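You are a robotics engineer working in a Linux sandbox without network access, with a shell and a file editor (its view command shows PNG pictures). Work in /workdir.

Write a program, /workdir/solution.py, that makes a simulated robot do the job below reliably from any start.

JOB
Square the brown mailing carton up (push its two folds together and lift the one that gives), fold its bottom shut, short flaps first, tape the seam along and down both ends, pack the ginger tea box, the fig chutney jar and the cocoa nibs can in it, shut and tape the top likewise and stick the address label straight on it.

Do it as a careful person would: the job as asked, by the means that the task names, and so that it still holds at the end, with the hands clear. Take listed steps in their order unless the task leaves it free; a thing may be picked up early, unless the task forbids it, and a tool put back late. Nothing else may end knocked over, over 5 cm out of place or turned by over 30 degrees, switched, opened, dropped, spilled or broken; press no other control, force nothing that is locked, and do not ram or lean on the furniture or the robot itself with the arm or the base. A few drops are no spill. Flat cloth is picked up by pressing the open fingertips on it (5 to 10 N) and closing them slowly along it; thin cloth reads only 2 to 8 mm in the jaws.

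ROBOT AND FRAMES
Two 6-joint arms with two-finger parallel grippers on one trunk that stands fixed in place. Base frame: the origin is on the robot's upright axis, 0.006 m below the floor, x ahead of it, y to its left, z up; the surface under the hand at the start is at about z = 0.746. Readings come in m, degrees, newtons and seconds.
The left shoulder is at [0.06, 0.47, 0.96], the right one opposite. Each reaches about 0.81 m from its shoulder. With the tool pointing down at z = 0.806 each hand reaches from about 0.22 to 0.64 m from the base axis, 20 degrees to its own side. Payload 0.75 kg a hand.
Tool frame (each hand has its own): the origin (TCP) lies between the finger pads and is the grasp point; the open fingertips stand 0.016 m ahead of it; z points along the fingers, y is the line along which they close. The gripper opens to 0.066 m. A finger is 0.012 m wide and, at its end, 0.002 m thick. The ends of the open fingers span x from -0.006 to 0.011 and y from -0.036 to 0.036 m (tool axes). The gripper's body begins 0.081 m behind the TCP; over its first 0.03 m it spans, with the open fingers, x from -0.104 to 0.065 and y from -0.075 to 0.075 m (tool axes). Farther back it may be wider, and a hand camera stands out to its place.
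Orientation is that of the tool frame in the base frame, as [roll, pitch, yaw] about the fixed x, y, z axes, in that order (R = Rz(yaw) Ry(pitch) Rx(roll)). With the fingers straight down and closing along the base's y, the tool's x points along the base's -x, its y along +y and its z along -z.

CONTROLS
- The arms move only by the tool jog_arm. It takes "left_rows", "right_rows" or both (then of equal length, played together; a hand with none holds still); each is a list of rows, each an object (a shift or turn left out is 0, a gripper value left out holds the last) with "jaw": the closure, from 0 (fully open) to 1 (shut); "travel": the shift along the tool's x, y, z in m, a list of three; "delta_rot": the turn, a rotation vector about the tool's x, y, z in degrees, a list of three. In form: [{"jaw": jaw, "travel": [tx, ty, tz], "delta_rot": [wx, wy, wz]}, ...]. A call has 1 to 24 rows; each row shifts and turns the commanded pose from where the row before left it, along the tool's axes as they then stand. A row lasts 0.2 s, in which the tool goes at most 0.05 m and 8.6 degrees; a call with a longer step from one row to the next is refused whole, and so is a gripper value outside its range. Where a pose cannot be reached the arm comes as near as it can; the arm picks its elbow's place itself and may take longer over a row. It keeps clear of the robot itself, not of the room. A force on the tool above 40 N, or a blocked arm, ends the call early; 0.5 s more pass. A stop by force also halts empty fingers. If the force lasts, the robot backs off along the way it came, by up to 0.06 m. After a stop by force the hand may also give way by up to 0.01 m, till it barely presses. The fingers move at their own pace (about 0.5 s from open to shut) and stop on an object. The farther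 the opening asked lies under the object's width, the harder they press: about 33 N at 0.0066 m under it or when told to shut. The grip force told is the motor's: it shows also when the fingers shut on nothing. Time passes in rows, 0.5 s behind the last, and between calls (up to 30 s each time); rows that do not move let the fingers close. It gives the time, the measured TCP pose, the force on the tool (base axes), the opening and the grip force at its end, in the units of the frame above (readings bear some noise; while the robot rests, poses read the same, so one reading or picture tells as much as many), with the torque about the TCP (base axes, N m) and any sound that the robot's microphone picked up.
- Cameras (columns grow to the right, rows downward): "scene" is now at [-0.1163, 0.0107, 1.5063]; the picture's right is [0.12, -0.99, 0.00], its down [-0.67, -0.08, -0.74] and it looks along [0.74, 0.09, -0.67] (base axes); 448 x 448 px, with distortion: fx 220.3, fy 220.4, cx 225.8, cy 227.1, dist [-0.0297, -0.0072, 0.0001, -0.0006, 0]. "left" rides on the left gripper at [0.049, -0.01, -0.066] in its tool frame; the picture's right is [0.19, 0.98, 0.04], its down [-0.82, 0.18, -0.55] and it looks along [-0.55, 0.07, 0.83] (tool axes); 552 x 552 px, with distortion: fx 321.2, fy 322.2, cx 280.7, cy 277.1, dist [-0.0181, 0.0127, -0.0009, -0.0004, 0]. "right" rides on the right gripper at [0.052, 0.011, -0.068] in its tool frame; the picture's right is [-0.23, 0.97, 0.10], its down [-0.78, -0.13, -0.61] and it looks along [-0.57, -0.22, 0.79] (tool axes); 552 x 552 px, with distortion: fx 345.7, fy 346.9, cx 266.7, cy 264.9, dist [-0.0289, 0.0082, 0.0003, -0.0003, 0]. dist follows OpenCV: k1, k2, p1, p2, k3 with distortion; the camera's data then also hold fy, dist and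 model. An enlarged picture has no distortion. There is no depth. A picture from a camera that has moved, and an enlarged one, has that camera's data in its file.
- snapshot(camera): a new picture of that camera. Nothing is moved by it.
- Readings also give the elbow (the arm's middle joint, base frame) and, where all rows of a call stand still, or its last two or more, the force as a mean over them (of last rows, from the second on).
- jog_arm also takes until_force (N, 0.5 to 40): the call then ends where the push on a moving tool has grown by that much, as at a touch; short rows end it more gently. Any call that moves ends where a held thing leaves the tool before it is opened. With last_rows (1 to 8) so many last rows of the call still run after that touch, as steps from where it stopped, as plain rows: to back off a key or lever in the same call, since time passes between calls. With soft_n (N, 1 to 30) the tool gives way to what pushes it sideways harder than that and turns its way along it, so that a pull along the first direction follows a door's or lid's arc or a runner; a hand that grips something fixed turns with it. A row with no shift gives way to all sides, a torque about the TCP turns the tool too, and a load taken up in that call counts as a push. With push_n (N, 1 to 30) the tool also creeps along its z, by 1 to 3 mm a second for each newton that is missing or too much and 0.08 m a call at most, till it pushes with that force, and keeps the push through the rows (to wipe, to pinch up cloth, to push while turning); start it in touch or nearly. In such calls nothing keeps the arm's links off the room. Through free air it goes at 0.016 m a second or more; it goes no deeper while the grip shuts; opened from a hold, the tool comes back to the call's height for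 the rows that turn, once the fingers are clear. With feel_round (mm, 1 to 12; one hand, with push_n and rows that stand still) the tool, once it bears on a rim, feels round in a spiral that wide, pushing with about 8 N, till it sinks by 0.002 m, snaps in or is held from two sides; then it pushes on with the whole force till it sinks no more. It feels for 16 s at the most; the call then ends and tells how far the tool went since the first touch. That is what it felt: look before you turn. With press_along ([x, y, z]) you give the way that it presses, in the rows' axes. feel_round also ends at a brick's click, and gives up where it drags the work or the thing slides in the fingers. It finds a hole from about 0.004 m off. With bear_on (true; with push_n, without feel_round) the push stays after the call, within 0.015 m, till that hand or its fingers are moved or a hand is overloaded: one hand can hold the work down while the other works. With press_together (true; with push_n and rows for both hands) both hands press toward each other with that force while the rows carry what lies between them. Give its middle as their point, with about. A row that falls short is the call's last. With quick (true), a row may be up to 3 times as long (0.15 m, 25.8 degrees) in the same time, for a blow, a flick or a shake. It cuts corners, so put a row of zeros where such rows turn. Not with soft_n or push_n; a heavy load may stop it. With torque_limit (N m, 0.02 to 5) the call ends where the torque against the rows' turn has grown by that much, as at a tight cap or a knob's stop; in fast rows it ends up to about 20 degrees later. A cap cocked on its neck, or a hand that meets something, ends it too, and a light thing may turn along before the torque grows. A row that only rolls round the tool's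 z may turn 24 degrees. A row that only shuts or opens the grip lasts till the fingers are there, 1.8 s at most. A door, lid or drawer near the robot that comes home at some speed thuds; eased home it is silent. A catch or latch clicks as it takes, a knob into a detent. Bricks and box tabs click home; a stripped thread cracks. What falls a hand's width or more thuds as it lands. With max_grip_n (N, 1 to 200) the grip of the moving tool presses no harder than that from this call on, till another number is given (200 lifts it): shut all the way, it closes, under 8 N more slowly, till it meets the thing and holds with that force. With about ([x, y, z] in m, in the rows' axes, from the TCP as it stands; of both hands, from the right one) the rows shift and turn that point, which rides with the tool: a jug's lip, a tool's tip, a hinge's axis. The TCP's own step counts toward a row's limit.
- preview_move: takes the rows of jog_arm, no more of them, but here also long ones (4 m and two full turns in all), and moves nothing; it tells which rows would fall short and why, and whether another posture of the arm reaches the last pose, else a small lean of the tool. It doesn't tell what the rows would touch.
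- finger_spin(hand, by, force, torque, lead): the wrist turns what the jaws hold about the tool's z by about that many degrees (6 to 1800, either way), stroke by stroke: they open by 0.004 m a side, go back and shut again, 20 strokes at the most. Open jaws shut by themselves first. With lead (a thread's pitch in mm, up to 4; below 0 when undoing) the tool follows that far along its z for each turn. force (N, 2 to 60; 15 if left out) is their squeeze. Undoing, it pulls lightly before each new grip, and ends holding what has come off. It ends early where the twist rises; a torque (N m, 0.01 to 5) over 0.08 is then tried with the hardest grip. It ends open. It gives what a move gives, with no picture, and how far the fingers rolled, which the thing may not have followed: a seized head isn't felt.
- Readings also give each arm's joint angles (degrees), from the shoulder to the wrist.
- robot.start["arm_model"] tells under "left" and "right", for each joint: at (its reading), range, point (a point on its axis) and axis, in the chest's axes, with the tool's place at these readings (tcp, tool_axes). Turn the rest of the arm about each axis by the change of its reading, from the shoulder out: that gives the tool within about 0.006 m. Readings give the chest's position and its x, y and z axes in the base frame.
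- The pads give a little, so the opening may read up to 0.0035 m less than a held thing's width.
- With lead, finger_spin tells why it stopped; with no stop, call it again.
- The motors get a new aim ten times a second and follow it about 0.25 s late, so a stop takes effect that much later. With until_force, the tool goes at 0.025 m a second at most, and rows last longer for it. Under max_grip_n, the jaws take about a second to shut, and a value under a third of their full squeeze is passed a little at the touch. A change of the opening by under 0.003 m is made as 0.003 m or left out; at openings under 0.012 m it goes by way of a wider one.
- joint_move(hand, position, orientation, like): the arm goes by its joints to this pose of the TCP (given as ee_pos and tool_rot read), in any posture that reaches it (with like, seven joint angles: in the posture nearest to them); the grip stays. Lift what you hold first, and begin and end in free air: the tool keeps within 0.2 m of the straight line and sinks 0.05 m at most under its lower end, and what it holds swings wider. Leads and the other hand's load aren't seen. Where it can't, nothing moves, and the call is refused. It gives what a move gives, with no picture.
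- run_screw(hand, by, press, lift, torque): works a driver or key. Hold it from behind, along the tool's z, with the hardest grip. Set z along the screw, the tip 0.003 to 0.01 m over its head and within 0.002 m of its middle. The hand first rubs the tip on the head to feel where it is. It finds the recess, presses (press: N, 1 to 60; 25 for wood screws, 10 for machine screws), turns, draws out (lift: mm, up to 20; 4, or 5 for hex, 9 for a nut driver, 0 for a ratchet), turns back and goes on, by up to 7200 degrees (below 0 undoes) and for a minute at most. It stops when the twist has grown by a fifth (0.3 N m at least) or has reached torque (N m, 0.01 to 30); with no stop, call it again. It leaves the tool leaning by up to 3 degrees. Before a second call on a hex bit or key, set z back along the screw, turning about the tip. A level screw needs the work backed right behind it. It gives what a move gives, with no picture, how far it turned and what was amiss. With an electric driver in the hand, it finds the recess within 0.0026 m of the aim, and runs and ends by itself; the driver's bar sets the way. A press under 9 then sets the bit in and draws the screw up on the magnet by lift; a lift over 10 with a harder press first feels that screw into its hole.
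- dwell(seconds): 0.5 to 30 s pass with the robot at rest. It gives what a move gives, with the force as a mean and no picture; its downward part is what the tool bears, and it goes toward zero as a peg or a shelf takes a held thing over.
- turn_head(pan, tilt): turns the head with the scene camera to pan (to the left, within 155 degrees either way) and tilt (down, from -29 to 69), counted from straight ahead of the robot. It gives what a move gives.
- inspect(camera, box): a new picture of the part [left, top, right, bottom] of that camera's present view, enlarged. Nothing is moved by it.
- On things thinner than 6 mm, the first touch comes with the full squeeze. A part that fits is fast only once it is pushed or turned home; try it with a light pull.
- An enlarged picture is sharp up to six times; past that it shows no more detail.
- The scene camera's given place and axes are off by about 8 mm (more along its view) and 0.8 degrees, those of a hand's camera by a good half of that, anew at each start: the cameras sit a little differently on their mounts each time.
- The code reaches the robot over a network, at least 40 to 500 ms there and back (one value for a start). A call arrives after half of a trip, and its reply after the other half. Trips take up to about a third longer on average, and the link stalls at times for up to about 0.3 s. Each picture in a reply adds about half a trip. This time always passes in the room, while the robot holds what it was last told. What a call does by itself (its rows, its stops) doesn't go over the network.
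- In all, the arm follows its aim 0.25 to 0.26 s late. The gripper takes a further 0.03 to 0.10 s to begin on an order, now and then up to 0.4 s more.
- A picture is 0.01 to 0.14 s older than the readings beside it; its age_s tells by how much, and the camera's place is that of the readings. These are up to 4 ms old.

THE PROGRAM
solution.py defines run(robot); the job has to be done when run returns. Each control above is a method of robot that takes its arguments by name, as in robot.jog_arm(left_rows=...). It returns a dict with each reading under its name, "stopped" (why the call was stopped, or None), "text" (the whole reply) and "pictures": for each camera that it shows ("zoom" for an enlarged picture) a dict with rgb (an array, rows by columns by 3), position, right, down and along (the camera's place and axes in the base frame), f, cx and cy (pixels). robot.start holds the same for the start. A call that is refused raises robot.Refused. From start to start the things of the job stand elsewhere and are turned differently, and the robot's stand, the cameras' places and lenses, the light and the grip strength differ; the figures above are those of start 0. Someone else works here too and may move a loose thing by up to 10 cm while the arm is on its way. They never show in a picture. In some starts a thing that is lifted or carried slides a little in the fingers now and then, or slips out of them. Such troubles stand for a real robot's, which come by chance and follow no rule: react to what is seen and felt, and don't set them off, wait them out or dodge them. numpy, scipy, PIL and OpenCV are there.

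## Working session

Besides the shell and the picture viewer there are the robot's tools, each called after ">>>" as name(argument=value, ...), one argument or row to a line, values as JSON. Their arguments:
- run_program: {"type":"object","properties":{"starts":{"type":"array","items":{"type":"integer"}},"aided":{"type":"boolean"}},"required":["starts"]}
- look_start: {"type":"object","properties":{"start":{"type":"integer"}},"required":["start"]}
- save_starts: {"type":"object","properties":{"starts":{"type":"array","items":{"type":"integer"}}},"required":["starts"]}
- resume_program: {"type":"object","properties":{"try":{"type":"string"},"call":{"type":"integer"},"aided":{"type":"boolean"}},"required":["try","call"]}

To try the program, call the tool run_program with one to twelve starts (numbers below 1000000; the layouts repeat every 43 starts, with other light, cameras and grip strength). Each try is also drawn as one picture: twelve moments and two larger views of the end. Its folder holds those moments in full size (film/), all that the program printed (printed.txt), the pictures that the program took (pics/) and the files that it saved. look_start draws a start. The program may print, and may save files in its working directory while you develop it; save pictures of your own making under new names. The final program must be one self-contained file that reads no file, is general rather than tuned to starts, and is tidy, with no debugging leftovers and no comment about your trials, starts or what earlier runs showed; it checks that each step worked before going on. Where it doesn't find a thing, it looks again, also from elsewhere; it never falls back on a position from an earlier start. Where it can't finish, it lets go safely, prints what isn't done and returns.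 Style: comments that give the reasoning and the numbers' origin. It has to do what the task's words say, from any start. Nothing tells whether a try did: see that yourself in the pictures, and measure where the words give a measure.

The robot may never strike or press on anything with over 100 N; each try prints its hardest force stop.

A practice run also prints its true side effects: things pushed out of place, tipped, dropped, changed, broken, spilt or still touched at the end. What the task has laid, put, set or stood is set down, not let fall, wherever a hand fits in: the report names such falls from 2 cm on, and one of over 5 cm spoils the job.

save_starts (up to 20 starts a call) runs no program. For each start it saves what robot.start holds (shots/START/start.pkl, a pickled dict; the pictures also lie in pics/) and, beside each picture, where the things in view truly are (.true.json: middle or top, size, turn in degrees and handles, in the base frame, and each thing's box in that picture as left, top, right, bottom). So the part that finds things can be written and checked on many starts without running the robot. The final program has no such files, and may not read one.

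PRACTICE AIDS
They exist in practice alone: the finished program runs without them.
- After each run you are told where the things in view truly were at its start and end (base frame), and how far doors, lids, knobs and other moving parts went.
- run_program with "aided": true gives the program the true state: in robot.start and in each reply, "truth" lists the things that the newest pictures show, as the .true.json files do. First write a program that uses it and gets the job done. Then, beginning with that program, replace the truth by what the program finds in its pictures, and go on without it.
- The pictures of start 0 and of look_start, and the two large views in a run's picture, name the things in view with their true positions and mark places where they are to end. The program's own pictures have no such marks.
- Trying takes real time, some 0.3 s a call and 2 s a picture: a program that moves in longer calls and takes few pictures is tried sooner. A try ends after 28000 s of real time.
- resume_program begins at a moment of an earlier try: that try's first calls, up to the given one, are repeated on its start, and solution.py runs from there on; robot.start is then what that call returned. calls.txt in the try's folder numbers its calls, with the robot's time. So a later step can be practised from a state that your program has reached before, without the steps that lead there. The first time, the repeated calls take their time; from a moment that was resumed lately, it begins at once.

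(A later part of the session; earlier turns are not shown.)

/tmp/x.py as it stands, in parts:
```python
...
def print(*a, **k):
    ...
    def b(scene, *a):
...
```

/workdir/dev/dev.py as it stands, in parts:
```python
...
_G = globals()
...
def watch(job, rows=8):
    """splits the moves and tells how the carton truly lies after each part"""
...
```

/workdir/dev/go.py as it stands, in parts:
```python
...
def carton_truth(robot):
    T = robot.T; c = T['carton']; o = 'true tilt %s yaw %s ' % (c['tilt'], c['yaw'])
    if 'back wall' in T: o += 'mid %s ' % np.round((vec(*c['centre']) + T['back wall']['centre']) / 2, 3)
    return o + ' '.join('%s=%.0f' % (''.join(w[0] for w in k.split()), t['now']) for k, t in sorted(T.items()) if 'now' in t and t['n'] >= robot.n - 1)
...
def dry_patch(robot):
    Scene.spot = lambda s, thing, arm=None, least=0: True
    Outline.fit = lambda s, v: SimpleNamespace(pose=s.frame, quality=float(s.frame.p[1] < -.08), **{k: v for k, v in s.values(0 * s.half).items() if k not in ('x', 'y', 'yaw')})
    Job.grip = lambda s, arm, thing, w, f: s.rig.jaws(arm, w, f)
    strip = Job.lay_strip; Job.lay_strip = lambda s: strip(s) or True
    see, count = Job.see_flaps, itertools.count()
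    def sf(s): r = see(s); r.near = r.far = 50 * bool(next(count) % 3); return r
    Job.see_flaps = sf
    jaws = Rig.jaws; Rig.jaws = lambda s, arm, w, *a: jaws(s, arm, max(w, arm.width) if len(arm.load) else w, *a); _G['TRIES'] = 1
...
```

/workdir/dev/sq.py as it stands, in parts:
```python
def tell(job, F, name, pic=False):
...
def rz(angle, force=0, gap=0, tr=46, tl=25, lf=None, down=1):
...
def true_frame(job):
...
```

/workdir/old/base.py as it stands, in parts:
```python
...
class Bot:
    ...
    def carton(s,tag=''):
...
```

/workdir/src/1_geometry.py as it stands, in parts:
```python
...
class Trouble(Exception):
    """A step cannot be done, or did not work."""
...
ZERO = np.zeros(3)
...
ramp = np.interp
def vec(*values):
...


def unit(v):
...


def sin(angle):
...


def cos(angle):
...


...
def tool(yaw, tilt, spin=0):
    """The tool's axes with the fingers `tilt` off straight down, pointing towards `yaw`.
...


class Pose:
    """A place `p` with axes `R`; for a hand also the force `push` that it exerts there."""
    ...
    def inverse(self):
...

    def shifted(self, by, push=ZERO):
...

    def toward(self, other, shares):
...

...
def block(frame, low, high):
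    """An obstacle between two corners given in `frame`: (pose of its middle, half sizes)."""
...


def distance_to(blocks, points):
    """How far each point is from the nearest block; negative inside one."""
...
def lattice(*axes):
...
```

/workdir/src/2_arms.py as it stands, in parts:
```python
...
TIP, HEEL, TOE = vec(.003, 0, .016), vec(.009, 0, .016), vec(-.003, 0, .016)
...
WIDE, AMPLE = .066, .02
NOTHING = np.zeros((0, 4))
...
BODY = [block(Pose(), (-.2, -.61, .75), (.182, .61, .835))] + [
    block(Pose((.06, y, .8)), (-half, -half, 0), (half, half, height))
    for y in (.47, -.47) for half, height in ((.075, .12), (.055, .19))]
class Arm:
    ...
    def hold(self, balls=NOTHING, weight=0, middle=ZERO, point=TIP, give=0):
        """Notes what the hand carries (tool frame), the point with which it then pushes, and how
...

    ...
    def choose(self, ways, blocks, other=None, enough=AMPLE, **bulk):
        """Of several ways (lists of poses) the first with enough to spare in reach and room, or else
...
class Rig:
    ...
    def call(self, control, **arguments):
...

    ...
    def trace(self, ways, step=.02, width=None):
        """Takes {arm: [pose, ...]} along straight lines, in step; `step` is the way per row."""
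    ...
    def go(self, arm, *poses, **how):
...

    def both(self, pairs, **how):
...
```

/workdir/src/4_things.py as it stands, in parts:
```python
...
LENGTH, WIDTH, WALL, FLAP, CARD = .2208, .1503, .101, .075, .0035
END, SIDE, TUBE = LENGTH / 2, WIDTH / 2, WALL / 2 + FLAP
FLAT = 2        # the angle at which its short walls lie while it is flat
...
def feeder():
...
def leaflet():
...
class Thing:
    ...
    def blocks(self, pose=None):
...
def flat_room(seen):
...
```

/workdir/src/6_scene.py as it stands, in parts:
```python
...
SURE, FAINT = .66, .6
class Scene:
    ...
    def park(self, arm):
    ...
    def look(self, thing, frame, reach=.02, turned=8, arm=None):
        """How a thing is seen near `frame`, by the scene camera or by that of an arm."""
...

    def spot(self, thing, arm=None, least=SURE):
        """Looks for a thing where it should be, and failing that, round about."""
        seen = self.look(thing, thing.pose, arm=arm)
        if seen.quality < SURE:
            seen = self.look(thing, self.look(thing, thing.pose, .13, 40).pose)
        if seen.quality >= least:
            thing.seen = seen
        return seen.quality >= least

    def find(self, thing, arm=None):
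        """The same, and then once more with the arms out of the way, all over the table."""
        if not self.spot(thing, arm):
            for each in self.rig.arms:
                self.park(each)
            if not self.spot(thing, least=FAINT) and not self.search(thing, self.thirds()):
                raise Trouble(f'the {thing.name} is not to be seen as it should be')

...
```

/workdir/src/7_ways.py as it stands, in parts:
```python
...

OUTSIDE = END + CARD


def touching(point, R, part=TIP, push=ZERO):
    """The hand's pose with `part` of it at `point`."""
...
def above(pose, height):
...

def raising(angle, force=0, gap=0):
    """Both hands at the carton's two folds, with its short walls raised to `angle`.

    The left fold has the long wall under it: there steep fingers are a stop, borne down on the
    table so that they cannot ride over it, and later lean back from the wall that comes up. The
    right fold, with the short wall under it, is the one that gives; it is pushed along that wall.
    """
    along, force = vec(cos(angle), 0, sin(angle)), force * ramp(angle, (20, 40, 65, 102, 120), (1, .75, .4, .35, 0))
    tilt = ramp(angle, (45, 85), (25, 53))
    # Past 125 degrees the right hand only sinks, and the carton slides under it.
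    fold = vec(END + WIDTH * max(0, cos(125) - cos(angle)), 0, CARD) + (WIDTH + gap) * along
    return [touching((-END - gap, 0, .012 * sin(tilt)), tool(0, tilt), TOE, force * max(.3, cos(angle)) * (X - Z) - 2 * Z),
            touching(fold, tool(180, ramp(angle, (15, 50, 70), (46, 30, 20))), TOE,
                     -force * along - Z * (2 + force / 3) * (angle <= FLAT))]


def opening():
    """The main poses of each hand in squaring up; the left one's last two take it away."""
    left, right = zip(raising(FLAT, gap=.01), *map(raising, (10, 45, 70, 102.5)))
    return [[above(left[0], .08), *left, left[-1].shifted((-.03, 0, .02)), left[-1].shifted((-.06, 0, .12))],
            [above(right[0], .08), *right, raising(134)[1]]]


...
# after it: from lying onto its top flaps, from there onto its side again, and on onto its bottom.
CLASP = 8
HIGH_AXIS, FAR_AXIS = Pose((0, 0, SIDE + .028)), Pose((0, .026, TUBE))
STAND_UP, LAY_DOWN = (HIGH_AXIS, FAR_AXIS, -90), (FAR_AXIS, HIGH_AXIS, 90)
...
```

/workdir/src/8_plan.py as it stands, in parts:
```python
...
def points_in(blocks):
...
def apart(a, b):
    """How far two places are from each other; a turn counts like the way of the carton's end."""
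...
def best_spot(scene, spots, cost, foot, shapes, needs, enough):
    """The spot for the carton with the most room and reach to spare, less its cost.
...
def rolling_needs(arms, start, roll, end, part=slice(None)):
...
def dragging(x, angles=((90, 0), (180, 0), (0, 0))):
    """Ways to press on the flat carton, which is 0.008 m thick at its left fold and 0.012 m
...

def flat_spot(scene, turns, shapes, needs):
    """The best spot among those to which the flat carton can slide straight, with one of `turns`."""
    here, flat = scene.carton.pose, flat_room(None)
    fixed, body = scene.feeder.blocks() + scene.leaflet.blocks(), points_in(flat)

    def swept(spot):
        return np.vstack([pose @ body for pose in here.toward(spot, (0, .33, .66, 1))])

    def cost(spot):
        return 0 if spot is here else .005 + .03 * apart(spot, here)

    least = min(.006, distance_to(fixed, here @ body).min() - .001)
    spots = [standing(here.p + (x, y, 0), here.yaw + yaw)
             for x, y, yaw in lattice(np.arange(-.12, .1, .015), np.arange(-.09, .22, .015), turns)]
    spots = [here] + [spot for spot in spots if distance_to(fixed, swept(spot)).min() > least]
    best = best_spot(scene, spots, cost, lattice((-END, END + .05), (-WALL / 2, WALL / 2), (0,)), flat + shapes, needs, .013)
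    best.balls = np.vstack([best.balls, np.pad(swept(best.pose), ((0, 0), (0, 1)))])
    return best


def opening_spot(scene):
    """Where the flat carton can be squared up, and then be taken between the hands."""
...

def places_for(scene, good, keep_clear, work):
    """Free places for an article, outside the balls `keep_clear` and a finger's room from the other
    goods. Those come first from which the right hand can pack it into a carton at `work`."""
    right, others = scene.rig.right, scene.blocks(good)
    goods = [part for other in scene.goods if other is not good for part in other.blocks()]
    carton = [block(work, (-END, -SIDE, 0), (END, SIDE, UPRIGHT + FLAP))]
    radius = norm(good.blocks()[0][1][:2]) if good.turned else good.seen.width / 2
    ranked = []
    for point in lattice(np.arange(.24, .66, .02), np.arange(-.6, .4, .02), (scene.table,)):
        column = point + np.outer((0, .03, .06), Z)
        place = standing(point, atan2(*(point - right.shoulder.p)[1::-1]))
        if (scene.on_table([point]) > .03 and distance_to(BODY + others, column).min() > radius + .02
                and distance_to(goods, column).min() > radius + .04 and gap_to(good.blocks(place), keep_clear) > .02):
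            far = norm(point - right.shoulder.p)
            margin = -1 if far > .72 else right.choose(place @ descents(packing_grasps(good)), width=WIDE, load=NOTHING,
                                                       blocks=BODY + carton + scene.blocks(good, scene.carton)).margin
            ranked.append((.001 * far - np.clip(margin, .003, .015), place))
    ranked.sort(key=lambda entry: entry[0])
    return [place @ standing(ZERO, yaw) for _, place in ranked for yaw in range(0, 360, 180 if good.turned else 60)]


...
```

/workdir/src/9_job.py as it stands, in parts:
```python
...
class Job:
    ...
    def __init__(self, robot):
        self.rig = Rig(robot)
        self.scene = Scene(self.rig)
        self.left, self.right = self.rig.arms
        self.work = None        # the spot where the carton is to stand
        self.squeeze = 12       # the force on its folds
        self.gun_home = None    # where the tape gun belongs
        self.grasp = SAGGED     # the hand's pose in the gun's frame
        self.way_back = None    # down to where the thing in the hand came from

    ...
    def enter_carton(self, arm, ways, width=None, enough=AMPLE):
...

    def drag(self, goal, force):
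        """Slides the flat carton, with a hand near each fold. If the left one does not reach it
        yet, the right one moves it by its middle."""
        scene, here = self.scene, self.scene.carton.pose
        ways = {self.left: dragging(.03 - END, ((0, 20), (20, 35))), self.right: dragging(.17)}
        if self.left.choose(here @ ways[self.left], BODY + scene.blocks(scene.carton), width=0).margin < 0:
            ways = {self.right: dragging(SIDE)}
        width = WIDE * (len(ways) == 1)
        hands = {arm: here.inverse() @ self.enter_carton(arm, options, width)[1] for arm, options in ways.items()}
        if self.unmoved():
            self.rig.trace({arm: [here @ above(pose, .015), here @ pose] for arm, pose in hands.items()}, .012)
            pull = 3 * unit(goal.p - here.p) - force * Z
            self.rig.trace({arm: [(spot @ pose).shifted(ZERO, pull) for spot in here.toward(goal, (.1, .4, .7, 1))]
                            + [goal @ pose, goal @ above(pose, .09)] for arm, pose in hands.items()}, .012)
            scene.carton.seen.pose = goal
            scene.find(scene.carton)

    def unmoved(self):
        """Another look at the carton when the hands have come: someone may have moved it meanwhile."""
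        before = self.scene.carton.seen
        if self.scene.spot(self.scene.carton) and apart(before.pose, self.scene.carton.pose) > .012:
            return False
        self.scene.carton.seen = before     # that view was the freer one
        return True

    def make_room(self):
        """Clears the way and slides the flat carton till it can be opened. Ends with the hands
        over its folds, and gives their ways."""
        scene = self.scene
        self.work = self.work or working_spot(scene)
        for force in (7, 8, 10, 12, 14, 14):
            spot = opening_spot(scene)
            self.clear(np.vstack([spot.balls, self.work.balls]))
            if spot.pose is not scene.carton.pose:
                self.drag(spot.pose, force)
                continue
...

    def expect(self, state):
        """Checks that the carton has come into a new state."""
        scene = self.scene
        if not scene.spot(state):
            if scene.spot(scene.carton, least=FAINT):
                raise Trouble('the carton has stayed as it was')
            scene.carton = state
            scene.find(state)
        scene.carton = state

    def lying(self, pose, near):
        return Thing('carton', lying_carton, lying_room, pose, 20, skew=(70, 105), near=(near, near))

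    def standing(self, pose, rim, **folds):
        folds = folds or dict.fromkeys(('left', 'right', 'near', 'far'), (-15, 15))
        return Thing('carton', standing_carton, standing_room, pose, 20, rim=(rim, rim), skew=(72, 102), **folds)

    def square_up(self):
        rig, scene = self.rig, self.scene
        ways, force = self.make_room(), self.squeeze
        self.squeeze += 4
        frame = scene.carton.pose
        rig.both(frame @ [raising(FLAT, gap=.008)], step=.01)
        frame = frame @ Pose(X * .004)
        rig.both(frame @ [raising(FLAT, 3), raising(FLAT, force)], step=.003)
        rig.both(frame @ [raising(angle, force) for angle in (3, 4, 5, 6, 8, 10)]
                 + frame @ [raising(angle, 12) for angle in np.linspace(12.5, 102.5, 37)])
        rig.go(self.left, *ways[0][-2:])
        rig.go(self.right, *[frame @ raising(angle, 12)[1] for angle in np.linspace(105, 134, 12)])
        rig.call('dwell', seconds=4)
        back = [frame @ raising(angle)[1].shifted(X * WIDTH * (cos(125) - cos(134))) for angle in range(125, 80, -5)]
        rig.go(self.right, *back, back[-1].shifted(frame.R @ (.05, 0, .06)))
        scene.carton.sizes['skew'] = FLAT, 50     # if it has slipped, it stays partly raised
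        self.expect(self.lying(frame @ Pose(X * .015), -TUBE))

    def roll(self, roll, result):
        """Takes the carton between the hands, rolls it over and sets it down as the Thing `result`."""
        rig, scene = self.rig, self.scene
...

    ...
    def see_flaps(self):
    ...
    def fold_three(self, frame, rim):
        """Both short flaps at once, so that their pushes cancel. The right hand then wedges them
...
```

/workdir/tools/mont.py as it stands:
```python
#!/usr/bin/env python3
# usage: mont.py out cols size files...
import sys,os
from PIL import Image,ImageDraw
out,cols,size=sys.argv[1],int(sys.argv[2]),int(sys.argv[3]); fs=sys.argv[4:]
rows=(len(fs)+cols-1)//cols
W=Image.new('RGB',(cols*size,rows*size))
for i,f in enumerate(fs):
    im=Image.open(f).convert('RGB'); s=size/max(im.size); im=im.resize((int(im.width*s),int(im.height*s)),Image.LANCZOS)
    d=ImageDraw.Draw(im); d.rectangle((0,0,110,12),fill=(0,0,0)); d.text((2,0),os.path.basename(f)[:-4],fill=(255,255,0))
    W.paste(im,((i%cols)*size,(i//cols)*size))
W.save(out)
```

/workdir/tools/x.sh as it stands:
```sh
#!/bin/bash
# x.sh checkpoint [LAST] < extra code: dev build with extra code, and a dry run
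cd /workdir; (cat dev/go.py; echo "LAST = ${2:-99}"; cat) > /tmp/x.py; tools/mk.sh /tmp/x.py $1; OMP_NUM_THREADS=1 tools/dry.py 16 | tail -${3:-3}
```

```bash
cd /workdir && export OMP_NUM_THREADS=1; for a in "95 146" "92 137" "93 113" "96 120"; do set -- $a; python3 tools/mkck.py 092_start$1 $2 && cp /tmp/ck.pkl /tmp/ck$1.pkl; done
(cat dev/sq.py; cat <<'E'
def before(job, robot):
    rig = job.rig; F = job.scene.carton.pose; tell(job, F, 'start'); off = F.p - true_frame(job).p
    for tr in (33,):
        F = true_frame(job).shifted(off); print('tilt', tr); force = 12
        rig.both(F @ [[above(p, .03) for p in rz(FLAT, gap=.012, tr=tr)], rz(FLAT, gap=.008, tr=tr)], step=.01)
        frame = F @ Pose(X * -.003)
        rig.both([F @ Pose(X * .004) @ rz(FLAT, 3, tr=tr), frame @ rz(FLAT, force, tr=tr)], step=.003); tell(job, F, 'sq', True)
        for a in ((3, 4), (5, 6, 8), (10, 12.5)):
            rig.both(frame @ [rz(angle, force, tr=tr) for angle in a]); tell(job, F, a[-1])
        for force in (15, 18):
            rig.both(frame @ [rz(12.5, force, tr=tr)]); tell(job, F, 'F%d' % force)
        for a in (17, 25, 35, 45):
            rig.both(frame @ [rz(a, 12, tr=tr)], step=.007); tell(job, F, a, True)
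E
) | tools/x.sh /tmp/ck95.pkl 0
```

```text
/workdir/runs/092_start95/ck01_65.pkl 1
/workdir/runs/092_start92/ck01_65.pkl 1
/workdir/runs/092_start93/ck01_65.pkl 1
/workdir/runs/092_start96/ck01_65.pkl 1
tilt 33
The end
== dry 16: 32 calls, 21 pics, sim 24 s, cpu 1 s
```

>>> resume_program(
  try="092_start95",
  call=146,
  aided=true,
)

```text
start 95: the program ran to its end; ended at 368 s after 32 calls; force stops 0; side effects: parcel right is still touched; parcel back is still touched; parcel left is still touched; picture: runs/095_start95/film.png
truly, at the start (base frame, m): brown mailing carton middle [0.479, -0.203, 0.749], turned -89.0 degrees; ginger tea box middle [0.266, 0.028, 0.778], turned 115.0 degrees; brown mailing carton inside top [0.434, -0.204, 0.826], turned -89.0 degrees; fig chutney jar middle [0.346, 0.07, 0.78], turned -51.0 degrees; cocoa nibs can middle [0.354, 0.16, 0.783], turned -92.0 degrees; address label middle [0.511, 0.117, 0.822], turned -47.0 degrees; label feeder middle [0.53, 0.135, 0.785], turned -47.0 degrees; brown mailing carton front bottom flap middle [0.39, -0.205, 0.749], turned to 0.0 degrees (shut 90.0, open 0.0); brown mailing carton left bottom flap middle [0.393, -0.169, 0.755], turned to 0.0 degrees (shut 90.0, open 0.0); brown mailing carton back bottom flap middle [0.393, -0.355, 0.758], turned to 0.0 degrees (shut 90.0, open 0.0); brown mailing carton left wall middle [0.478, -0.168, 0.755], turned to 2.0 degrees (shut 90.0, open 0.0); brown mailing carton back wall middle [0.482, -0.353, 0.758], turned to 178.0 degrees (shut 90.0, open 0.0); brown mailing carton left top flap middle [0.563, -0.166, 0.755], turned to 0.0 degrees (shut 90.0, open 0.0); brown mailing carton front top flap middle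 [0.567, -0.201, 0.749], turned to 0.0 degrees (shut 90.0, open 0.0); brown mailing carton back top flap middle [0.571, -0.351, 0.758], turned to 0.0 degrees (shut 90.0, open 0.0)
truly, at the end (base frame, m): brown mailing carton middle [0.395, -0.185, 0.75], turned -88.0 degrees; ginger tea box middle [0.459, 0.279, 0.778], turned -118.0 degrees; brown mailing carton inside top [0.351, -0.188, 0.827], turned -88.0 degrees; fig chutney jar middle [0.338, 0.218, 0.78], turned 108.0 degrees; cocoa nibs can middle [0.237, 0.217, 0.783], turned -168.0 degrees; address label middle [0.511, 0.117, 0.822], turned -47.0 degrees; brown mailing carton left wall middle [0.393, -0.128, 0.807], turned to 44.8 degrees (shut 90.0, open 0.0); brown mailing carton right wall middle [0.402, -0.35, 0.802], turned to 44.8 degrees (shut 90.0, open 0.0); brown mailing carton left bottom flap middle [0.308, -0.131, 0.807], turned to 0.0 degrees (shut 90.0, open 0.0); brown mailing carton right bottom flap middle [0.317, -0.353, 0.802], turned to 0.1 degrees (shut 90.0, open 0.0); brown mailing carton left top flap middle [0.478, -0.124, 0.807], turned to 0.0 degrees (shut 90.0, open 0.0); brown mailing carton back wall middle [0.4, -0.293, 0.858], turned to 135.2 degrees (shut 90.0, open 0.0); brown mailing carton right top flap middle [0.487, -0.347, 0.802], turned to -0.0 degrees (shut 90.0, open 0.0); brown mailing carton back bottom flap middle [0.311, -0.296, 0.859], turned to 0.0 degrees (shut 90.0, open 0.0); brown mailing carton front bottom flap middle [0.307, -0.189, 0.75], turned to 0.2 degrees (shut 90.0, open 0.0); brown mailing carton front top flap middle [0.484, -0.182, 0.75], turned to 0.1 degrees (shut 90.0, open 0.0)
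truly, parts that move: brown mailing carton front bottom flap turns from 90 (shut) to 0 (open) degrees: 0 at the start, 0 to 0.2 on the way, 0.2 at the end; brown mailing carton left bottom flap turns from 90 (shut) to 0 (open) degrees: 0 at the start, 0 to 0 on the way, 0 at the end; brown mailing carton back bottom flap turns from 90 (shut) to 0 (open) degrees: 0 at the start, 0 to 0 on the way, 0 at the end; brown mailing carton left wall turns from 90 (shut) to 0 (open) degrees: 2 at the start, 2 to 44.8 on the way, 44.8 at the end; brown mailing carton back wall turns from 90 (shut) to 0 (open) degrees: 178 at the start, 135.2 to 178 on the way, 135.2 at the end; brown mailing carton left top flap turns from 90 (shut) to 0 (open) degrees: 0 at the start, 0 to 0 on the way, 0 at the end; brown mailing carton front top flap turns from 90 (shut) to 0 (open) degrees: 0 at the start, 0 to 0.1 on the way, 0.1 at the end; brown mailing carton back top flap turns from 90 (shut) to 0 (open) degrees: 0 at the start, 0 to 0 on the way, 0 at the end
start l[-120   84] f[16 13 -1] r[271  88] f[ 2  0 -3] lw 2.0 tilt 0 c [3 3] b [153  12]
tilt 33
sq l[-112    7] f[ -9 -12  -4] r[258   7] f[-18  -8   3] lw 2.0 tilt 0 c [1 4] b [151  12]
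4 l[-113    7] f[-2 -9 -6] r[256  14] f[-17  -5   8] lw 4.8 tilt 0 c [-1  4] b [149  19]
8 l[-113    7] f[-3 -8 -5] r[256  23] f[-18  -8   6] lw 8.6 tilt 0 c [-1  4] b [148  29]
12.5 l[-113    7] f[-3 -9 -4] r[254  34] f[-16  -5   8] lw 12.8 tilt 0 c [-1  4] b [146  40]
F15 l[-113    7] f[-2 -8 -7] r[253  36] f[-20  -8   5] lw 13.6 tilt 0 c [-1  4] b [145  42]
F18 l[-114    7] f[-2 -8 -5] r[252  39] f[-23  -8   4] lw 14.4 tilt 0 c [-1  4] b [145  44]
17 l[-114    7] f[-3 -8 -4] r[251  46] f[-15  -8   7] lw 17.4 tilt 0 c [-1  4] b [143  51]
25 l[-114    7] f[-3 -9 -4] r[244  65] f[-16  -9   3] lw 25.0 tilt 0 c [0 4] b [136  70]
35 l[-114    7] f[-4 -8 -3] r[232  88] f[-14  -4   1] lw 34.9 tilt 0 c [0 4] b [124  93]
45 l[-114    7] f[ -4 -10  -2] r[217 107] f[-11   2  -1] lw 44.8 tilt 1 c [0 4] b [108 112]
The end
```

```bash
cd /workdir/runs/095_start95 && python3 ../../tools/mont.py /tmp/m.jpg 3 500 $(ls s*_h.jpg | sed -n '1p;3p;5p')
```

```text
(no output)
```

View /tmp/m.jpg

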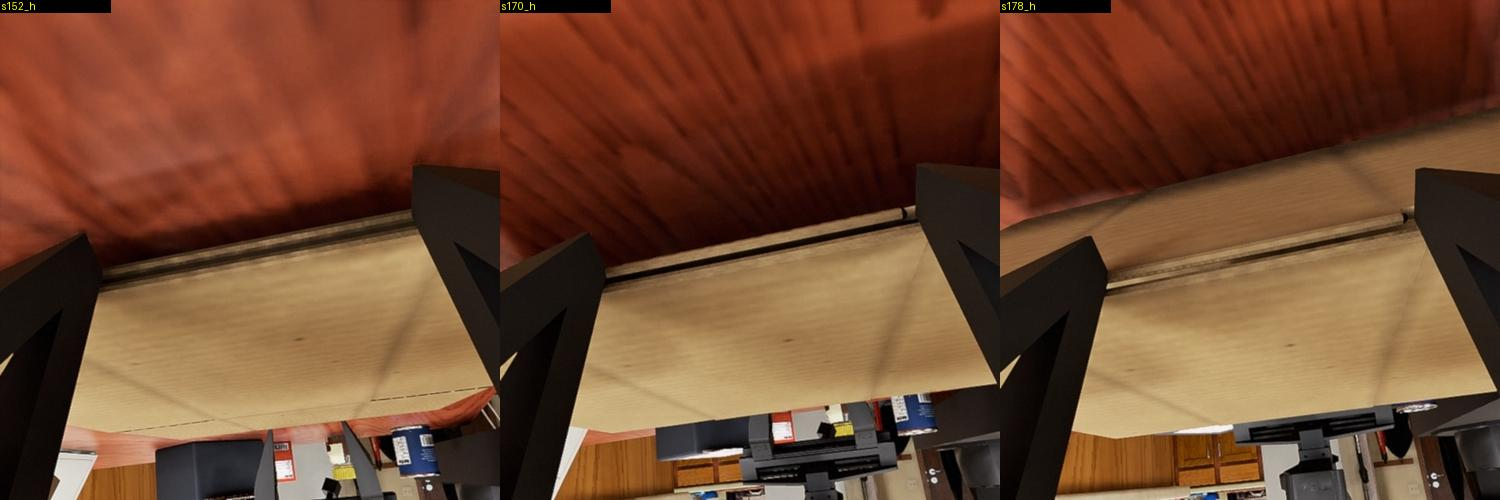

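```bash
cd /workdir && for s in 86 89 93 96; do echo "#### $s"; awk '/== 3 /,/== 4 /' runs/092_start$s/log.txt | grep -v "^Trying" | sed 's/standing_carton/sc/; s/true tilt//' | cut -c1-170 | head -24; done
```

```text
#### 86
== 3 fold the bottom shut n=134 t=390
  135 look sc q0.84 (0.391 -0.200 -72) moved [0 0] skew=90 near=1.28 far=-7.14
         90 yaw -72.0 mid [ 0.393 -0.202  0.872] bbf=0 btf=0 bw=91 fbf=0 lbf=-0 ltf=0 lw=89 rbf=-0 rtf=-0 rw=89
  156 look sc q0.85 (0.409 -0.191 -76) moved [18  9] skew=92 near=45.5 far=42.1
         90 yaw -76.0 mid [ 0.409 -0.192  0.872] bbf=45 btf=0 bw=90 fbf=50 ftf=2 lbf=87 ltf=-0 lw=90 rbf=87 rtf=0 rw=90
TROUBLE n=156 fold: the carton has slid away from under the fingers
  163 look sc q0.86 (0.411 -0.191 -76) moved [2 0] skew=92.5 near=46.2 far=42
         90 yaw -76.0 mid [ 0.409 -0.192  0.872] 
  163 enter left -0.006 #1 [-45.  54.  26. -33.  52. -50.] ['<genexpr>', 'enter_carton']
TROUBLE n=163 fold fold_far_flap <genexpr> enter_carton enter: the left hand has no room or no reach for its way
  170 look sc q0.87 (0.410 -0.191 -76) moved [0 0] skew=92.5 near=46.6 far=42.3
         90 yaw -76.0 mid [ 0.409 -0.192  0.872] 
  170 enter left -0.006 #1 [-45.  54.  26. -33.  52. -49.] ['<genexpr>', 'enter_carton']
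TROUBLE n=170 fold fold_far_flap <genexpr> enter_carton enter: the left hand has no room or no reach for its way
  177 look sc q0.86 (0.411 -0.191 -77) moved [0 0] skew=92.6 near=47 far=42.4
         90 yaw -76.0 mid [ 0.409 -0.192  0.872] 
  177 enter left -0.007 #1 [-45.  55.  23. -33.  53. -50.] ['<genexpr>', 'enter_carton']
TROUBLE n=177 fold fold_far_flap <genexpr> enter_carton enter: the left hand has no room or no reach for its way
Stopped in 3 fold the bottom shut
#### 89
== 3 fold the bottom shut n=151 t=404
  152 look sc q0.84 (0.344 -0.215 -76) moved [0 0] skew=89.6 near=0.786 far=-6.47
         90 yaw -75.0 mid [ 0.354 -0.216  0.871] bbf=0 btf=0 bw=92 fbf=0 lbf=-0 ltf=-0 lw=88 rbf=-0 rtf=-0 rw=88
  172 look sc q0.86 (0.360 -0.207 -80) moved [16  8] skew=92.3 near=46.3 far=40.6
         90 yaw -79.0 mid [ 0.366 -0.208  0.871] bbf=44 btf=1 bw=90 fbf=50 ftf=1 lbf=87 ltf=-0 lw=90 rbf=87 rtf=-0 rw=90
TROUBLE n=172 fold: the carton has slid away from under the fingers
  179 look sc q0.86 (0.359 -0.207 -79) moved [-1  0] skew=92 near=47.7 far=39.8
         90 yaw -79.0 mid [ 0.366 -0.208  0.871] rbf=87
  179 enter left 0.007 #1 [-49.  47.  39. -35.  46. -46.] ['<genexpr>', 'enter_carton']
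  190 look sc q0.84 (0.358 -0.209 -79) moved [-2 -1] skew=91.7 near=48 far=46.1
         90 yaw -79.0 mid [ 0.365 -0.21   0.871] bbf=48 btf=1 bw=90 fbf=52 ftf=2 lbf=87 ltf=-0 lw=90 rbf=87
== 4 tape the bottom n=190 t=518
#### 93
== 3 fold the bottom shut n=160 t=443
  161 look sc q0.85 (0.345 -0.214 -75) moved [0 0] skew=89.7 near=1.38 far=-4.15
         90 yaw -75.0 mid [ 0.35  -0.217  0.873] bbf=0 btf=0 bw=92 fbf=0 lbf=-0 ltf=-0 lw=88 rbf=0 rtf=-0 rw=88
  182 look sc q0.47 (0.365 -0.213 -82) moved [20  1] skew=72.2 near=-14.8 far=56.7
         90 yaw -82.0 mid [ 0.398 -0.198  0.873] bbf=0 btf=1 bw=88 fbf=22 ftf=1 lbf=77 ltf=-0 lw=92 rbf=88 rw=92
  183 look sc q0.77 (0.397 -0.195 -83) moved [52 19] skew=94.1 near=23.8 far=-2.94
         90 yaw -82.0 mid [ 0.398 -0.198  0.873] bbf=0 btf=1 bw=88 fbf=22 ftf=1 lbf=77 ltf=-0 lw=92 rbf=88 rw=92
  184 look sc q0.81 (0.395 -0.195 -83) moved [-1  0] skew=93.8 near=24.2 far=-3.17
         90 yaw -82.0 mid [ 0.398 -0.198  0.873] bbf=0 btf=1 bw=88 fbf=22 ftf=1 lbf=77 ltf=-0 lw=92 rbf=88 rw=92
TROUBLE n=184 fold: the carton has slid away from under the fingers
  191 look sc q0.81 (0.398 -0.196 -83) moved [ 2 -1] skew=94.4 near=21.5 far=-0.978
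         90 yaw -82.0 mid [ 0.398 -0.198  0.873] rbf=88 rw=92
  200 look sc q0.84 (0.352 -0.214 -77) moved [2 1] skew=93.9 near=22.5 far=-2.26
         90 yaw -77.0 mid [ 0.355 -0.216  0.873] bbf=0 btf=0 bw=88 fbf=22 ftf=2 lbf=77 ltf=-0 lw=92 rbf=88 rtf=-0 rw=92
  221 look sc q0.83 (0.358 -0.211 -75) moved [6 2] skew=92.7 near=50.7 far=38.6
         90 yaw -75.0 mid [ 0.36  -0.214  0.873] bbf=44 btf=1 bw=90 fbf=52 ftf=1 lbf=87 ltf=-0 lw=90 rbf=87 rw=90
== 4 tape the bottom n=221 t=622
#### 96
== 3 fold the bottom shut n=161 t=436
  162 look sc q0.84 (0.346 -0.215 -76) moved [ 1 -1] skew=89.8 near=0.849 far=-6.85
         90 yaw -76.0 mid [ 0.343 -0.216  0.875] bbf=0 btf=0 bw=92 fbf=0 lbf=0 ltf=0 lw=88 rbf=0 rtf=-0 rw=88
  183 look sc q0.85 (0.359 -0.207 -78) moved [13  7] skew=91.6 near=48.6 far=42.5
         90 yaw -78.0 mid [ 0.355 -0.208  0.875] bbf=45 btf=1 bw=90 fbf=52 ftf=2 lbf=87 ltf=0 lw=90 rbf=87 rtf=-0 rw=90
== 4 tape the bottom n=183 t=502
```

```bash
cd /workdir && export OMP_NUM_THREADS=1; python3 - <<'E'
import sys; sys.path.insert(0,'tools'); from ed import *
cut('def raising(','def opening(','''def raising(angle, force=0, gap=0, tilt=33):
    """Both hands at the carton's two folds, with its short walls raised to `angle`.

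    The left fold has the long wall under it: there steep fingers are a stop, borne down on the
    table so that they cannot ride over it, and later lean back from the wall that comes up. The
    right fold, with the short wall under it, is the one that gives; it is pushed along that wall,
    whose end lies 5 to 9 mm high. With the heel on the table, `tilt` sets the toe to that height.
    """
    along, force = vec(cos(angle), 0, sin(angle)), force * ramp(angle, (20, 40, 65, 102, 120), (1, .75, .4, .35, 0))
    left, right = ramp(angle, (45, 85), (25, 53)), ramp(angle, (40, 70), (tilt, 20))
    # Past 125 degrees the right hand only sinks, and the carton slides under it.
    fold = vec(END + WIDTH * max(0, cos(125) - cos(angle)), 0, .012 * sin(tilt) - WIDTH * sin(FLAT)) + (WIDTH + gap) * along
    return [touching((-END - gap, 0, .012 * sin(left)), tool(0, left), TOE, force * max(.3, cos(angle)) * (X - Z) - 2 * Z),
            touching(fold, tool(180, right), TOE, -force * along - Z * (2 + force / 3) * (angle <= FLAT))]


''')
sub("""        self.squeeze = 12       # the force on its folds
""","""        self.tilts = itertools.cycle((33, 25, 40))      # of the hand that raises it, try by try
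""")
cut("    def drag(self, goal, force):","    def unmoved(",'''    def drag(self, goal, force):
        """Slides the flat carton, with a hand near each fold. If the left one does not reach it
        yet, the right one brings the left fold nearer."""
        scene, here = self.scene, self.scene.carton.pose
        ways = {self.left: dragging(.03 - END, ((0, 20), (20, 35))), self.right: dragging(.17)}
        if self.left.choose(here @ ways[self.left], BODY + scene.blocks(scene.carton), width=0).margin < 0:
            ways = {self.right: dragging(.05 - END) + dragging(0) + dragging(SIDE)}
            scene.park(self.left)
        hands = {arm: here.inverse() @ self.enter_carton(arm, options, 0, .008)[1] for arm, options in ways.items()}
        if self.unmoved():
            self.rig.trace({arm: [here @ above(pose, .015), here @ pose] for arm, pose in hands.items()}, .012)
            pull = 3 * unit(goal.p - here.p) - force * Z
            self.rig.trace({arm: [(spot @ pose).shifted(ZERO, pull) for spot in here.toward(goal, (.1, .4, .7, 1))]
                            + [goal @ pose, goal @ above(pose, .09)] for arm, pose in hands.items()}, .012)
            scene.carton.seen.pose = goal
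            scene.find(scene.carton)

''')
sub("""        for force in (7, 8, 10, 12, 14, 14):
            spot = opening_spot(scene)
""","""        for count in range(7):
            spot = opening_spot(scene, .005 + .002 * count)
""")
sub("self.drag(spot.pose, force)","self.drag(spot.pose, min(7 + count, 11))")
cut("def flat_spot(","def places_for(",'''def opening_spot(scene, bother):
    """Where the flat carton can be squared up, and then be taken between the hands: where it is,
    unless it can slide straight to a spot that is better by more than `bother`."""
    here, flat, arms = scene.carton.pose, flat_room(None), scene.rig.arms
    fixed, body = scene.feeder.blocks() + scene.leaflet.blocks(), points_in(flat)

    def swept(spot):
        return np.vstack([pose @ body for pose in here.toward(spot, (0, .33, .66, 1))])

    def cost(spot):
        return 0 if spot is here else bother + .03 * apart(spot, here)

    least = min(.006, distance_to(fixed, here @ body).min() - .001)
    spots = [standing(here.p + (x, y, 0), yaw)
             for x, y, yaw in lattice(np.arange(-.12, .1, .015), np.arange(-.09, .22, .015), range(-104, -75, 7))]
    spots = [here] + [spot for spot in spots if distance_to(fixed, swept(spot)).min() > least]
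    needs = [(arm, [way], WIDE, NOTHING) for arm, way in zip(arms, opening())]
    needs += rolling_needs(arms, Pose(X * .015), STAND_UP, Pose(), slice(4))
    best = best_spot(scene, spots, cost, lattice((-END, END + .05), (-WALL / 2, WALL / 2), (0,)),
                     flat + [block(Pose(), (-END - .06, -TUBE, .05), (END + WIDTH, TUBE, WIDTH))], needs, .013)
    best.balls = np.vstack([best.balls, np.pad(swept(best.pose), ((0, 0), (0, 1)))])
    return best


''')
cut("    def spot(self, thing","    def find(",'''    def sight(self, thing, arm=None):
        """How a thing is seen where it should be, or failing that, round about."""
        seen = self.look(thing, thing.pose, arm=arm)
        return seen if seen.quality > SURE else self.look(thing, self.look(thing, thing.pose, .13, 40).pose)

    def spot(self, thing, arm=None, least=SURE):
        """Notes that, if the thing is really there."""
        seen = self.sight(thing, arm)
        if seen.quality > least:
            thing.seen = seen
        return seen.quality > least

''')
cut("    def expect(self, state):","    def lying(",'''    def expect(self, state):
        """Checks that the carton has come into a new state. Away from where the hands have left it,
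        other edges may mimic that state, so there the old one has to fit worse."""
        scene = self.scene
        seen = scene.sight(state)
        if seen.quality > SURE and apart(seen.pose, state.pose) < .04:
            scene.carton, state.seen = state, seen
            return
        if state.model is scene.carton.model or scene.sight(scene.carton).quality < max(seen.quality, FAINT):
            scene.carton = state
        scene.find(scene.carton)
        if scene.carton is not state:
            raise Trouble('the carton has stayed as it was')

''')
cut("    def square_up(self):","    def roll(self",'''    def square_up(self):
        rig, scene = self.rig, self.scene
        ways = self.make_room()
        frame, hands = scene.carton.pose, functools.partial(raising, tilt=next(self.tilts))
        start = max(FLAT, getattr(scene.carton.seen, 'skew', FLAT) - 1.5)
        rig.both(frame @ [hands(start, gap=.008)], step=.01)
        # The left hand gives way a little, so that its joints' friction helps it to hold.
        touch, frame = frame @ Pose(X * .004), frame @ Pose(X * -.002)
        rig.both([touch @ hands(start, 3), frame @ hands(start, SQUEEZE)], step=.003)
        rig.both(frame @ [hands(angle, SQUEEZE) for angle in (2.3, 3, 4, 5, 6, 8, *np.linspace(10, 102.5, 38)) if angle > start])
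        rig.go(self.left, *ways[0][-2:])
        # Card springs back by some 45 degrees, so it is bent past square by as much.
        rig.go(self.right, *[frame @ hands(angle, SQUEEZE)[1] for angle in np.linspace(105, 134, 12)])
        rig.call('dwell', seconds=4)
        back = [frame @ hands(angle)[1].shifted(X * WIDTH * (cos(125) - cos(134))) for angle in range(125, 80, -5)]
        rig.go(self.right, *back, back[-1].shifted(frame.R @ (.05, 0, .06)))
        scene.carton.sizes['skew'] = FLAT, 50     # if it has slipped, it stays partly raised
        self.expect(self.lying(frame @ Pose(X * .015), -TUBE))

''')
sub("CLASP = 8\n","CLASP = 8\n") 
sub("OUTSIDE = END + CARD\n","OUTSIDE = END + CARD\nSQUEEZE = 12    # the push on the flat carton's folds\n")
sub("Scene.spot = lambda s, thing, arm=None, least=0: True","Scene.sight = lambda s, thing, arm=None: SimpleNamespace(**{**vars(thing.seen), 'quality': 1})")
E
cat <<'E' | tools/x.sh runs/092_start93/ck03_160.pkl 2
def before(job, robot):
    job.see_flaps(); b = job.scene.carton.seen
    if not _G.get('DRY'): watch(job, 12)
    job.fold_three(b.pose, b.rim)
E
```

```text
  161 enter right 0.020 #0 [26.  6. 88.  0. 86. 11.] ['<genexpr>', 'enter_carton']
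The end
== dry 16: 11 calls, 0 pics, sim 37 s, cpu 0 s
```

>>> resume_program(
  try="092_start93",
  call=160,
  aided=true,
)

```text
start 93: the program ran to its end; ended at 489 s after 31 calls; force stops 0; side effects: none; picture: runs/096_start93/film.png
truly, at the start (base frame, m): brown mailing carton middle [0.357, -0.229, 0.748], turned -100.0 degrees; ginger tea box middle [0.3, 0.059, 0.775], turned 54.0 degrees; brown mailing carton inside top [0.313, -0.221, 0.825], turned -100.0 degrees; fig chutney jar middle [0.397, -0.012, 0.78], turned -106.0 degrees; cocoa nibs can middle [0.397, 0.07, 0.782], turned -91.0 degrees; address label middle [0.55, 0.031, 0.822], turned -98.0 degrees; brown mailing carton back wall middle [0.332, -0.376, 0.758], turned to 178.0 degrees (shut 90.0, open 0.0); brown mailing carton back bottom flap middle [0.244, -0.362, 0.758], turned to 0.0 degrees (shut 90.0, open 0.0); brown mailing carton back top flap middle [0.419, -0.391, 0.758], turned to 0.0 degrees (shut 90.0, open 0.0); label feeder middle [0.576, 0.028, 0.784], turned -98.0 degrees; brown mailing carton left wall middle [0.362, -0.194, 0.755], turned to 2.0 degrees (shut 90.0, open 0.0); brown mailing carton front bottom flap middle [0.269, -0.214, 0.748], turned to 0.0 degrees (shut 90.0, open 0.0); brown mailing carton front top flap middle [0.444, -0.243, 0.748], turned to 0.0 degrees (shut 90.0, open 0.0); brown mailing carton left bottom flap middle [0.279, -0.18, 0.755], turned to 0.0 degrees (shut 90.0, open 0.0); brown mailing carton left top flap middle [0.446, -0.208, 0.755], turned to 0.0 degrees (shut 90.0, open 0.0); carton leaflet middle [0.67, -0.384, 0.879], turned -108.0 degrees
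truly, at the end (base frame, m): brown mailing carton middle [0.282, -0.229, 0.873], turned -77.0 degrees; ginger tea box middle [0.558, -0.185, 0.775], turned 30.0 degrees; brown mailing carton inside top [0.357, -0.213, 0.918], turned -77.0 degrees; fig chutney jar middle [0.642, -0.103, 0.78], turned -44.0 degrees; cocoa nibs can middle [0.459, -0.541, 0.782], turned -171.0 degrees; address label middle [0.55, 0.031, 0.822], turned -98.0 degrees; brown mailing carton front bottom flap middle [0.31, -0.223, 0.949], turned to 48.1 degrees (shut 90.0, open 0.0); brown mailing carton back bottom flap middle [0.432, -0.194, 0.962], turned to 0.0 degrees (shut 90.0, open 0.0); brown mailing carton right bottom flap middle [0.373, -0.284, 0.922], turned to 87.2 degrees (shut 90.0, open 0.0); brown mailing carton left bottom flap middle [0.342, -0.14, 0.922], turned to 86.3 degrees (shut 90.0, open 0.0); brown mailing carton right wall middle [0.382, -0.321, 0.873], turned to 90.5 degrees (shut 90.0, open 0.0); brown mailing carton left wall middle [0.333, -0.103, 0.873], turned to 90.5 degrees (shut 90.0, open 0.0); brown mailing carton back wall middle [0.432, -0.194, 0.873], turned to 89.5 degrees (shut 90.0, open 0.0); brown mailing carton front top flap middle [0.283, -0.229, 0.784], turned to 0.3 degrees (shut 90.0, open 0.0); brown mailing carton left top flap middle [0.333, -0.103, 0.788], turned to -0.0 degrees (shut 90.0, open 0.0); brown mailing carton back top flap middle [0.432, -0.195, 0.784], turned to 0.9 degrees (shut 90.0, open 0.0)
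truly, parts that move: brown mailing carton back wall turns from 90 (shut) to 0 (open) degrees: 178 at the start, 45 to 178 on the way, 89.5 at the end; brown mailing carton back bottom flap turns from 90 (shut) to 0 (open) degrees: 0 at the start, 0 to 0 on the way, 0 at the end; brown mailing carton back top flap turns from 90 (shut) to 0 (open) degrees: 0 at the start, -0.6 to 0.9 on the way, 0.9 at the end; brown mailing carton left wall turns from 90 (shut) to 0 (open) degrees: 2 at the start, 2 to 135 on the way, 90.5 at the end; brown mailing carton front bottom flap turns from 90 (shut) to 0 (open) degrees: 0 at the start, 0 to 88.7 on the way, 48.1 at the end; brown mailing carton front top flap turns from 90 (shut) to 0 (open) degrees: 0 at the start, 0 to 0.8 on the way, 0.3 at the end; brown mailing carton left bottom flap turns from 90 (shut) to 0 (open) degrees: 0 at the start, 0 to 97.6 on the way, 86.3 at the end; brown mailing carton left top flap turns from 90 (shut) to 0 (open) degrees: 0 at the start, 0 to 0 on the way, -0 at the end
  161 look standing_carton q0.86 (0.345 -0.214 -75) moved [0 0] skew=89.3 near=1.04 far=-3.76
        true tilt 90 yaw -75.0 mid [ 0.35  -0.217  0.873] bbf=0 btf=0 bw=92 fbf=0 lbf=-0 ltf=-0 lw=88 rbf=0 rtf=-0 rw=88
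  161 enter left 0.020 #0 [-59.  19.  90. -27.  27. -54.] ['<genexpr>', 'enter_carton']
163 l[-169  157  276] box [4 4] 0 90 lw=88 
165 l[-154   19  236] box [4 4] 0 90 lw=88 
  165 enter right 0.020 #0 [26.  6. 88.  0. 86. 11.] ['<genexpr>', 'enter_carton']
167 r[136  34 266] box [4 4] 0 90 lw=88 
169 r[142  31 349] box [4 4] 0 90 lw=88 
171 r[ 98  37 272] box [4 4] 0 90 lw=88 
173 l[-110   20  190] r[ 52  41 226] box [5 5] 1 90 lbf=31 lw=88 rbf=30 
175 l[-90  19 157] r[ 15  39 176] box [4 4] 1 90 lbf=81 lw=89 rbf=89 
177 r[  2  39 156] box [2 5] 2 90 lbf=97 lw=89 rbf=104 
179 l[-108   20  188] box [2 5] 2 90 lbf=97 lw=89 rbf=103 
181 l[ -56 -110  269] box [2 5] 2 90 lbf=98 lw=89 rbf=103 
183 l[-55 -57 227] box [ 2 10] -1 91 fbf=27 lbf=97 lw=91 rbf=104 
185 l[-56 -30 183] box [ 2 11] -2 90 fbf=88 lbf=97 lw=91 rbf=104 
187 r[  0  37 152] box [ 2 11] -2 90 fbf=88 lbf=90 lw=91 rbf=90 
189 r[ 59  38 281] box [ 2 11] -2 90 fbf=89 lbf=90 lw=91 rbf=90 
191 l[-55 -64 274] box [ 1 12] -2 90 fbf=48 lbf=86 lw=90 rbf=87 
The end
```

```bash
cd /workdir; export OMP_NUM_THREADS=1; python3 tools/lg.py 092_start93 3 164 174 | cut -c1-190; python3 tools/lg.py 092_start96 3 165 183 | cut -c1-190; grep -n "def raising" -A3 src/7_ways.py | head -5
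```

```text
/workdir/runs/092_start93 [ 0.3451 -0.2137  0.745 ] -75.34780591232662
164 r aim [ 97.9  37.7 271.5] off [-0.4 -1.3  2. ] motors [-1.  1.  0.] rot [0.1 0.1 0.1] push [0. 0. 0.] felt [-0.4 -1.2 -4.4]
165 l aim [-92.5  19.5 151.5] off [ 1.2 -1.9  5. ] motors [-0. -2. -2.] rot [-0.1 -0.5 -0.2] push [ 0.  -0.  -1.8] felt [-4.8 -1.8 -8. ]
165 r aim [ 11.3  37.6 176. ] off [ 3.7  0.3 -0.3] motors [-1. -0. -1.] rot [-0.  -0.5  0.1] push [-0.   0.  -1.8] felt [-2.  -2.2 -8.1]
166 r aim [ -0.1  37.6 156.5] off [2.2 1.2 0.5] motors [-1. -1. -2.] rot [ 0.2 -0.2 -0. ] push [ 0.   0.  -2.5] felt [-1.3 -2.6 -9.3]
167 l aim [-106.2   19.4  190.3] off [-0.5 -0.1 -1.3] motors [-0.  2. 29.] rot [ 0.   0.5 -0.1] push [0. 0. 0.] felt [-16.4  -3.9   3.9]
169 l aim [-55.  -25.6 181. ] off [  1.8 -11.5  12.4] motors [-4.  1. -9.] rot [-0.1 -1.  -1.1] push [ 0.  0. -4.] felt [ -7.5   3.1 -14.3]
170 r aim [ -0.1  37.6 156.5] off [ 0.6 -0.5 -3.2] motors [-1. -1. -2.] rot [-0.2 -0.2 -0.2] push [ 0.   0.  -2.5] felt [ 0.  -1.1 -4.1]
171 r aim [ 59.9  37.6 282.5] off [-1.1 -0.2  1. ] motors [ 3. -3. 14.] rot [-0.1 -0.1  0.1] push [0. 0. 0.] felt [  4.9 -13.4  -2.4]
172 l aim [-55.  -62.9 274.8] off [-0.3 -3.8 -1.8] motors [-2. -2. 40.] rot [ 0.1  0.2 -0. ] push [0. 0. 0.] felt [-0.8 -0.5  6.9]
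173 l aim [-55.2 107.2 271.4] off [ 0.2 -1.4 -0.3] motors [ 1.  2. 11.] rot [ 0.  -0.1 -0.2] push [0. 0. 0.] felt [17.5 10.   2.9]
174 r aim [-30.8 -93.2 259.7] off [-0.3 -0.1  1.1] motors [-1.  4.  5.] rot [0.2 0.2 0.1] push [0. 0. 0.] felt [-4.4  4.8  4.3]
/workdir/runs/092_start96 [ 0.3454 -0.214   0.7479] -75.6743834829554
165 r aim [ 98.7  38.7 271.5] off [1.2 0.7 0. ] motors [-1.  1.  0.] rot [ 0.1 -0.1 -0.4] push [0. 0. 0.] felt [-0.1 -1.9 -5.6]
166 l aim [-91.8  20.4 151.5] off [2.2 0.3 6.9] motors [-0. -3. -2.] rot [ 0.  -0.8 -0.1] push [ 0.  -0.  -1.8] felt [-3.6 -2.4 -9.2]
166 r aim [ 12.   38.6 176. ] off [ 4.4  0.9 -0.7] motors [-1. -0. -1.] rot [ 0.2 -0.5 -0.1] push [-0.   0.  -1.8] felt [-3.3 -2.1 -6.4]
167 r aim [  0.6  38.6 156.5] off [ 4.5  1.9 -0.2] motors [-0. -1. -2.] rot [ 0.2 -0.5  0.1] push [ 0.   0.  -2.5] felt [-2.1 -3.6 -8.5]
168 l aim [-105.4   20.4  190.3] off [ 0.2  0.6 -1.8] motors [-1.  2. 29.] rot [0.1 0.2 0.1] push [0. 0. 0.] felt [-16.8  -4.1   2.3]
170 l aim [-54.2 -24.7 181. ] off [ 0.2 -4.2  4.6] motors [-3.  1. -9.] rot [-0.3  0.1 -0.4] push [ 0.  0. -4.] felt [ -6.6   1.3 -11.4]
171 r aim [  0.6  38.6 156.5] off [ 1.1  0.5 -4.3] motors [-0. -1. -2.] rot [-0.1 -0.5 -0.1] push [ 0.   0.  -2.5] felt [ 0.6 -2.3 -3.7]
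172 r aim [ 60.6  38.7 282.5] off [-0.4 -0.8 -0.7] motors [ 3. -3. 14.] rot [-0.1 -0.2 -0.2] push [0. 0. 0.] felt [  4.4 -12.8  -3.6]
173 l aim [-54.2 -61.9 274.8] off [ 0.8  0.1 -0.6] motors [-2. -2. 41.] rot [ 0.   0.2 -0.1] push [0. 0. 0.] felt [-0.3  0.3  6.4]
174 l aim [-54.5 108.1 271.4] off [-0.1  0.9  0.6] motors [ 1.  2. 11.] rot [ 0.1 -0.1 -0.1] push [0. 0. 0.] felt [15.3  7.1  2.3]
175 r aim [-30.  -92.2 259.7] off [-0.1  0.2 -0.6] motors [-1. -2. -1.] rot [ 0.1 -0.1 -0. ] push [0. 0. 0.] felt [-0.3 -0.4 -3.4]
176 r aim [-30.1 -54.1 171.4] off [-0.7  0.3  0.9] motors [ 3. -2. -5.] rot [ 0.1 -0.   0. ] push [ 0.  0. -4.] felt [  2.1  -1.4 -10.9]
177 r aim [-30.1 -54.1 171.4] off [-0.9  1.   0.3] motors [ 3. -2. -5.] rot [0.2 0.1 0.1] push [ 0.  0. -4.] felt [-0.  -1.6 -7.5]
179 l aim [-54.4  63.  274.8] off [ 0.   1.7 -1.8] motors [-3.  1. 42.] rot [0.1 0.2 0. ] push [0. 0. 0.] felt [-0.9  0.5  6.6]
180 l aim [-134.4   62.8  294.8] off [ 1.4  0.4 -0.9] motors [-4.  1. 28.] rot [-0.1  0.1 -0.1] push [0. 0. 0.] felt [-14.8  -7.1  -1.4]
181 r aim [-30.1 -54.1 171.4] off [-1.6 -0.3 -0.9] motors [ 3. -2. -5.] rot [0. 0. 0.] push [ 0.  0. -4.] felt [ 3.2 -2.8 -9.4]
182 r aim [ 99.9 -52.  319.7] off [-1.5 -1.1 -0.8] motors [-0.  3.  6.] rot [-0.1  0.   0.2] push [0. 0. 0.] felt [0.5 7.  8.3]
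17:def raising(angle, force=0, gap=0, tilt=33):
18-    """Both hands at the carton's two folds, with its short walls raised to `angle`.
19-
20-    The left fold has the long wall under it: there steep fingers are a stop, borne down on the
```

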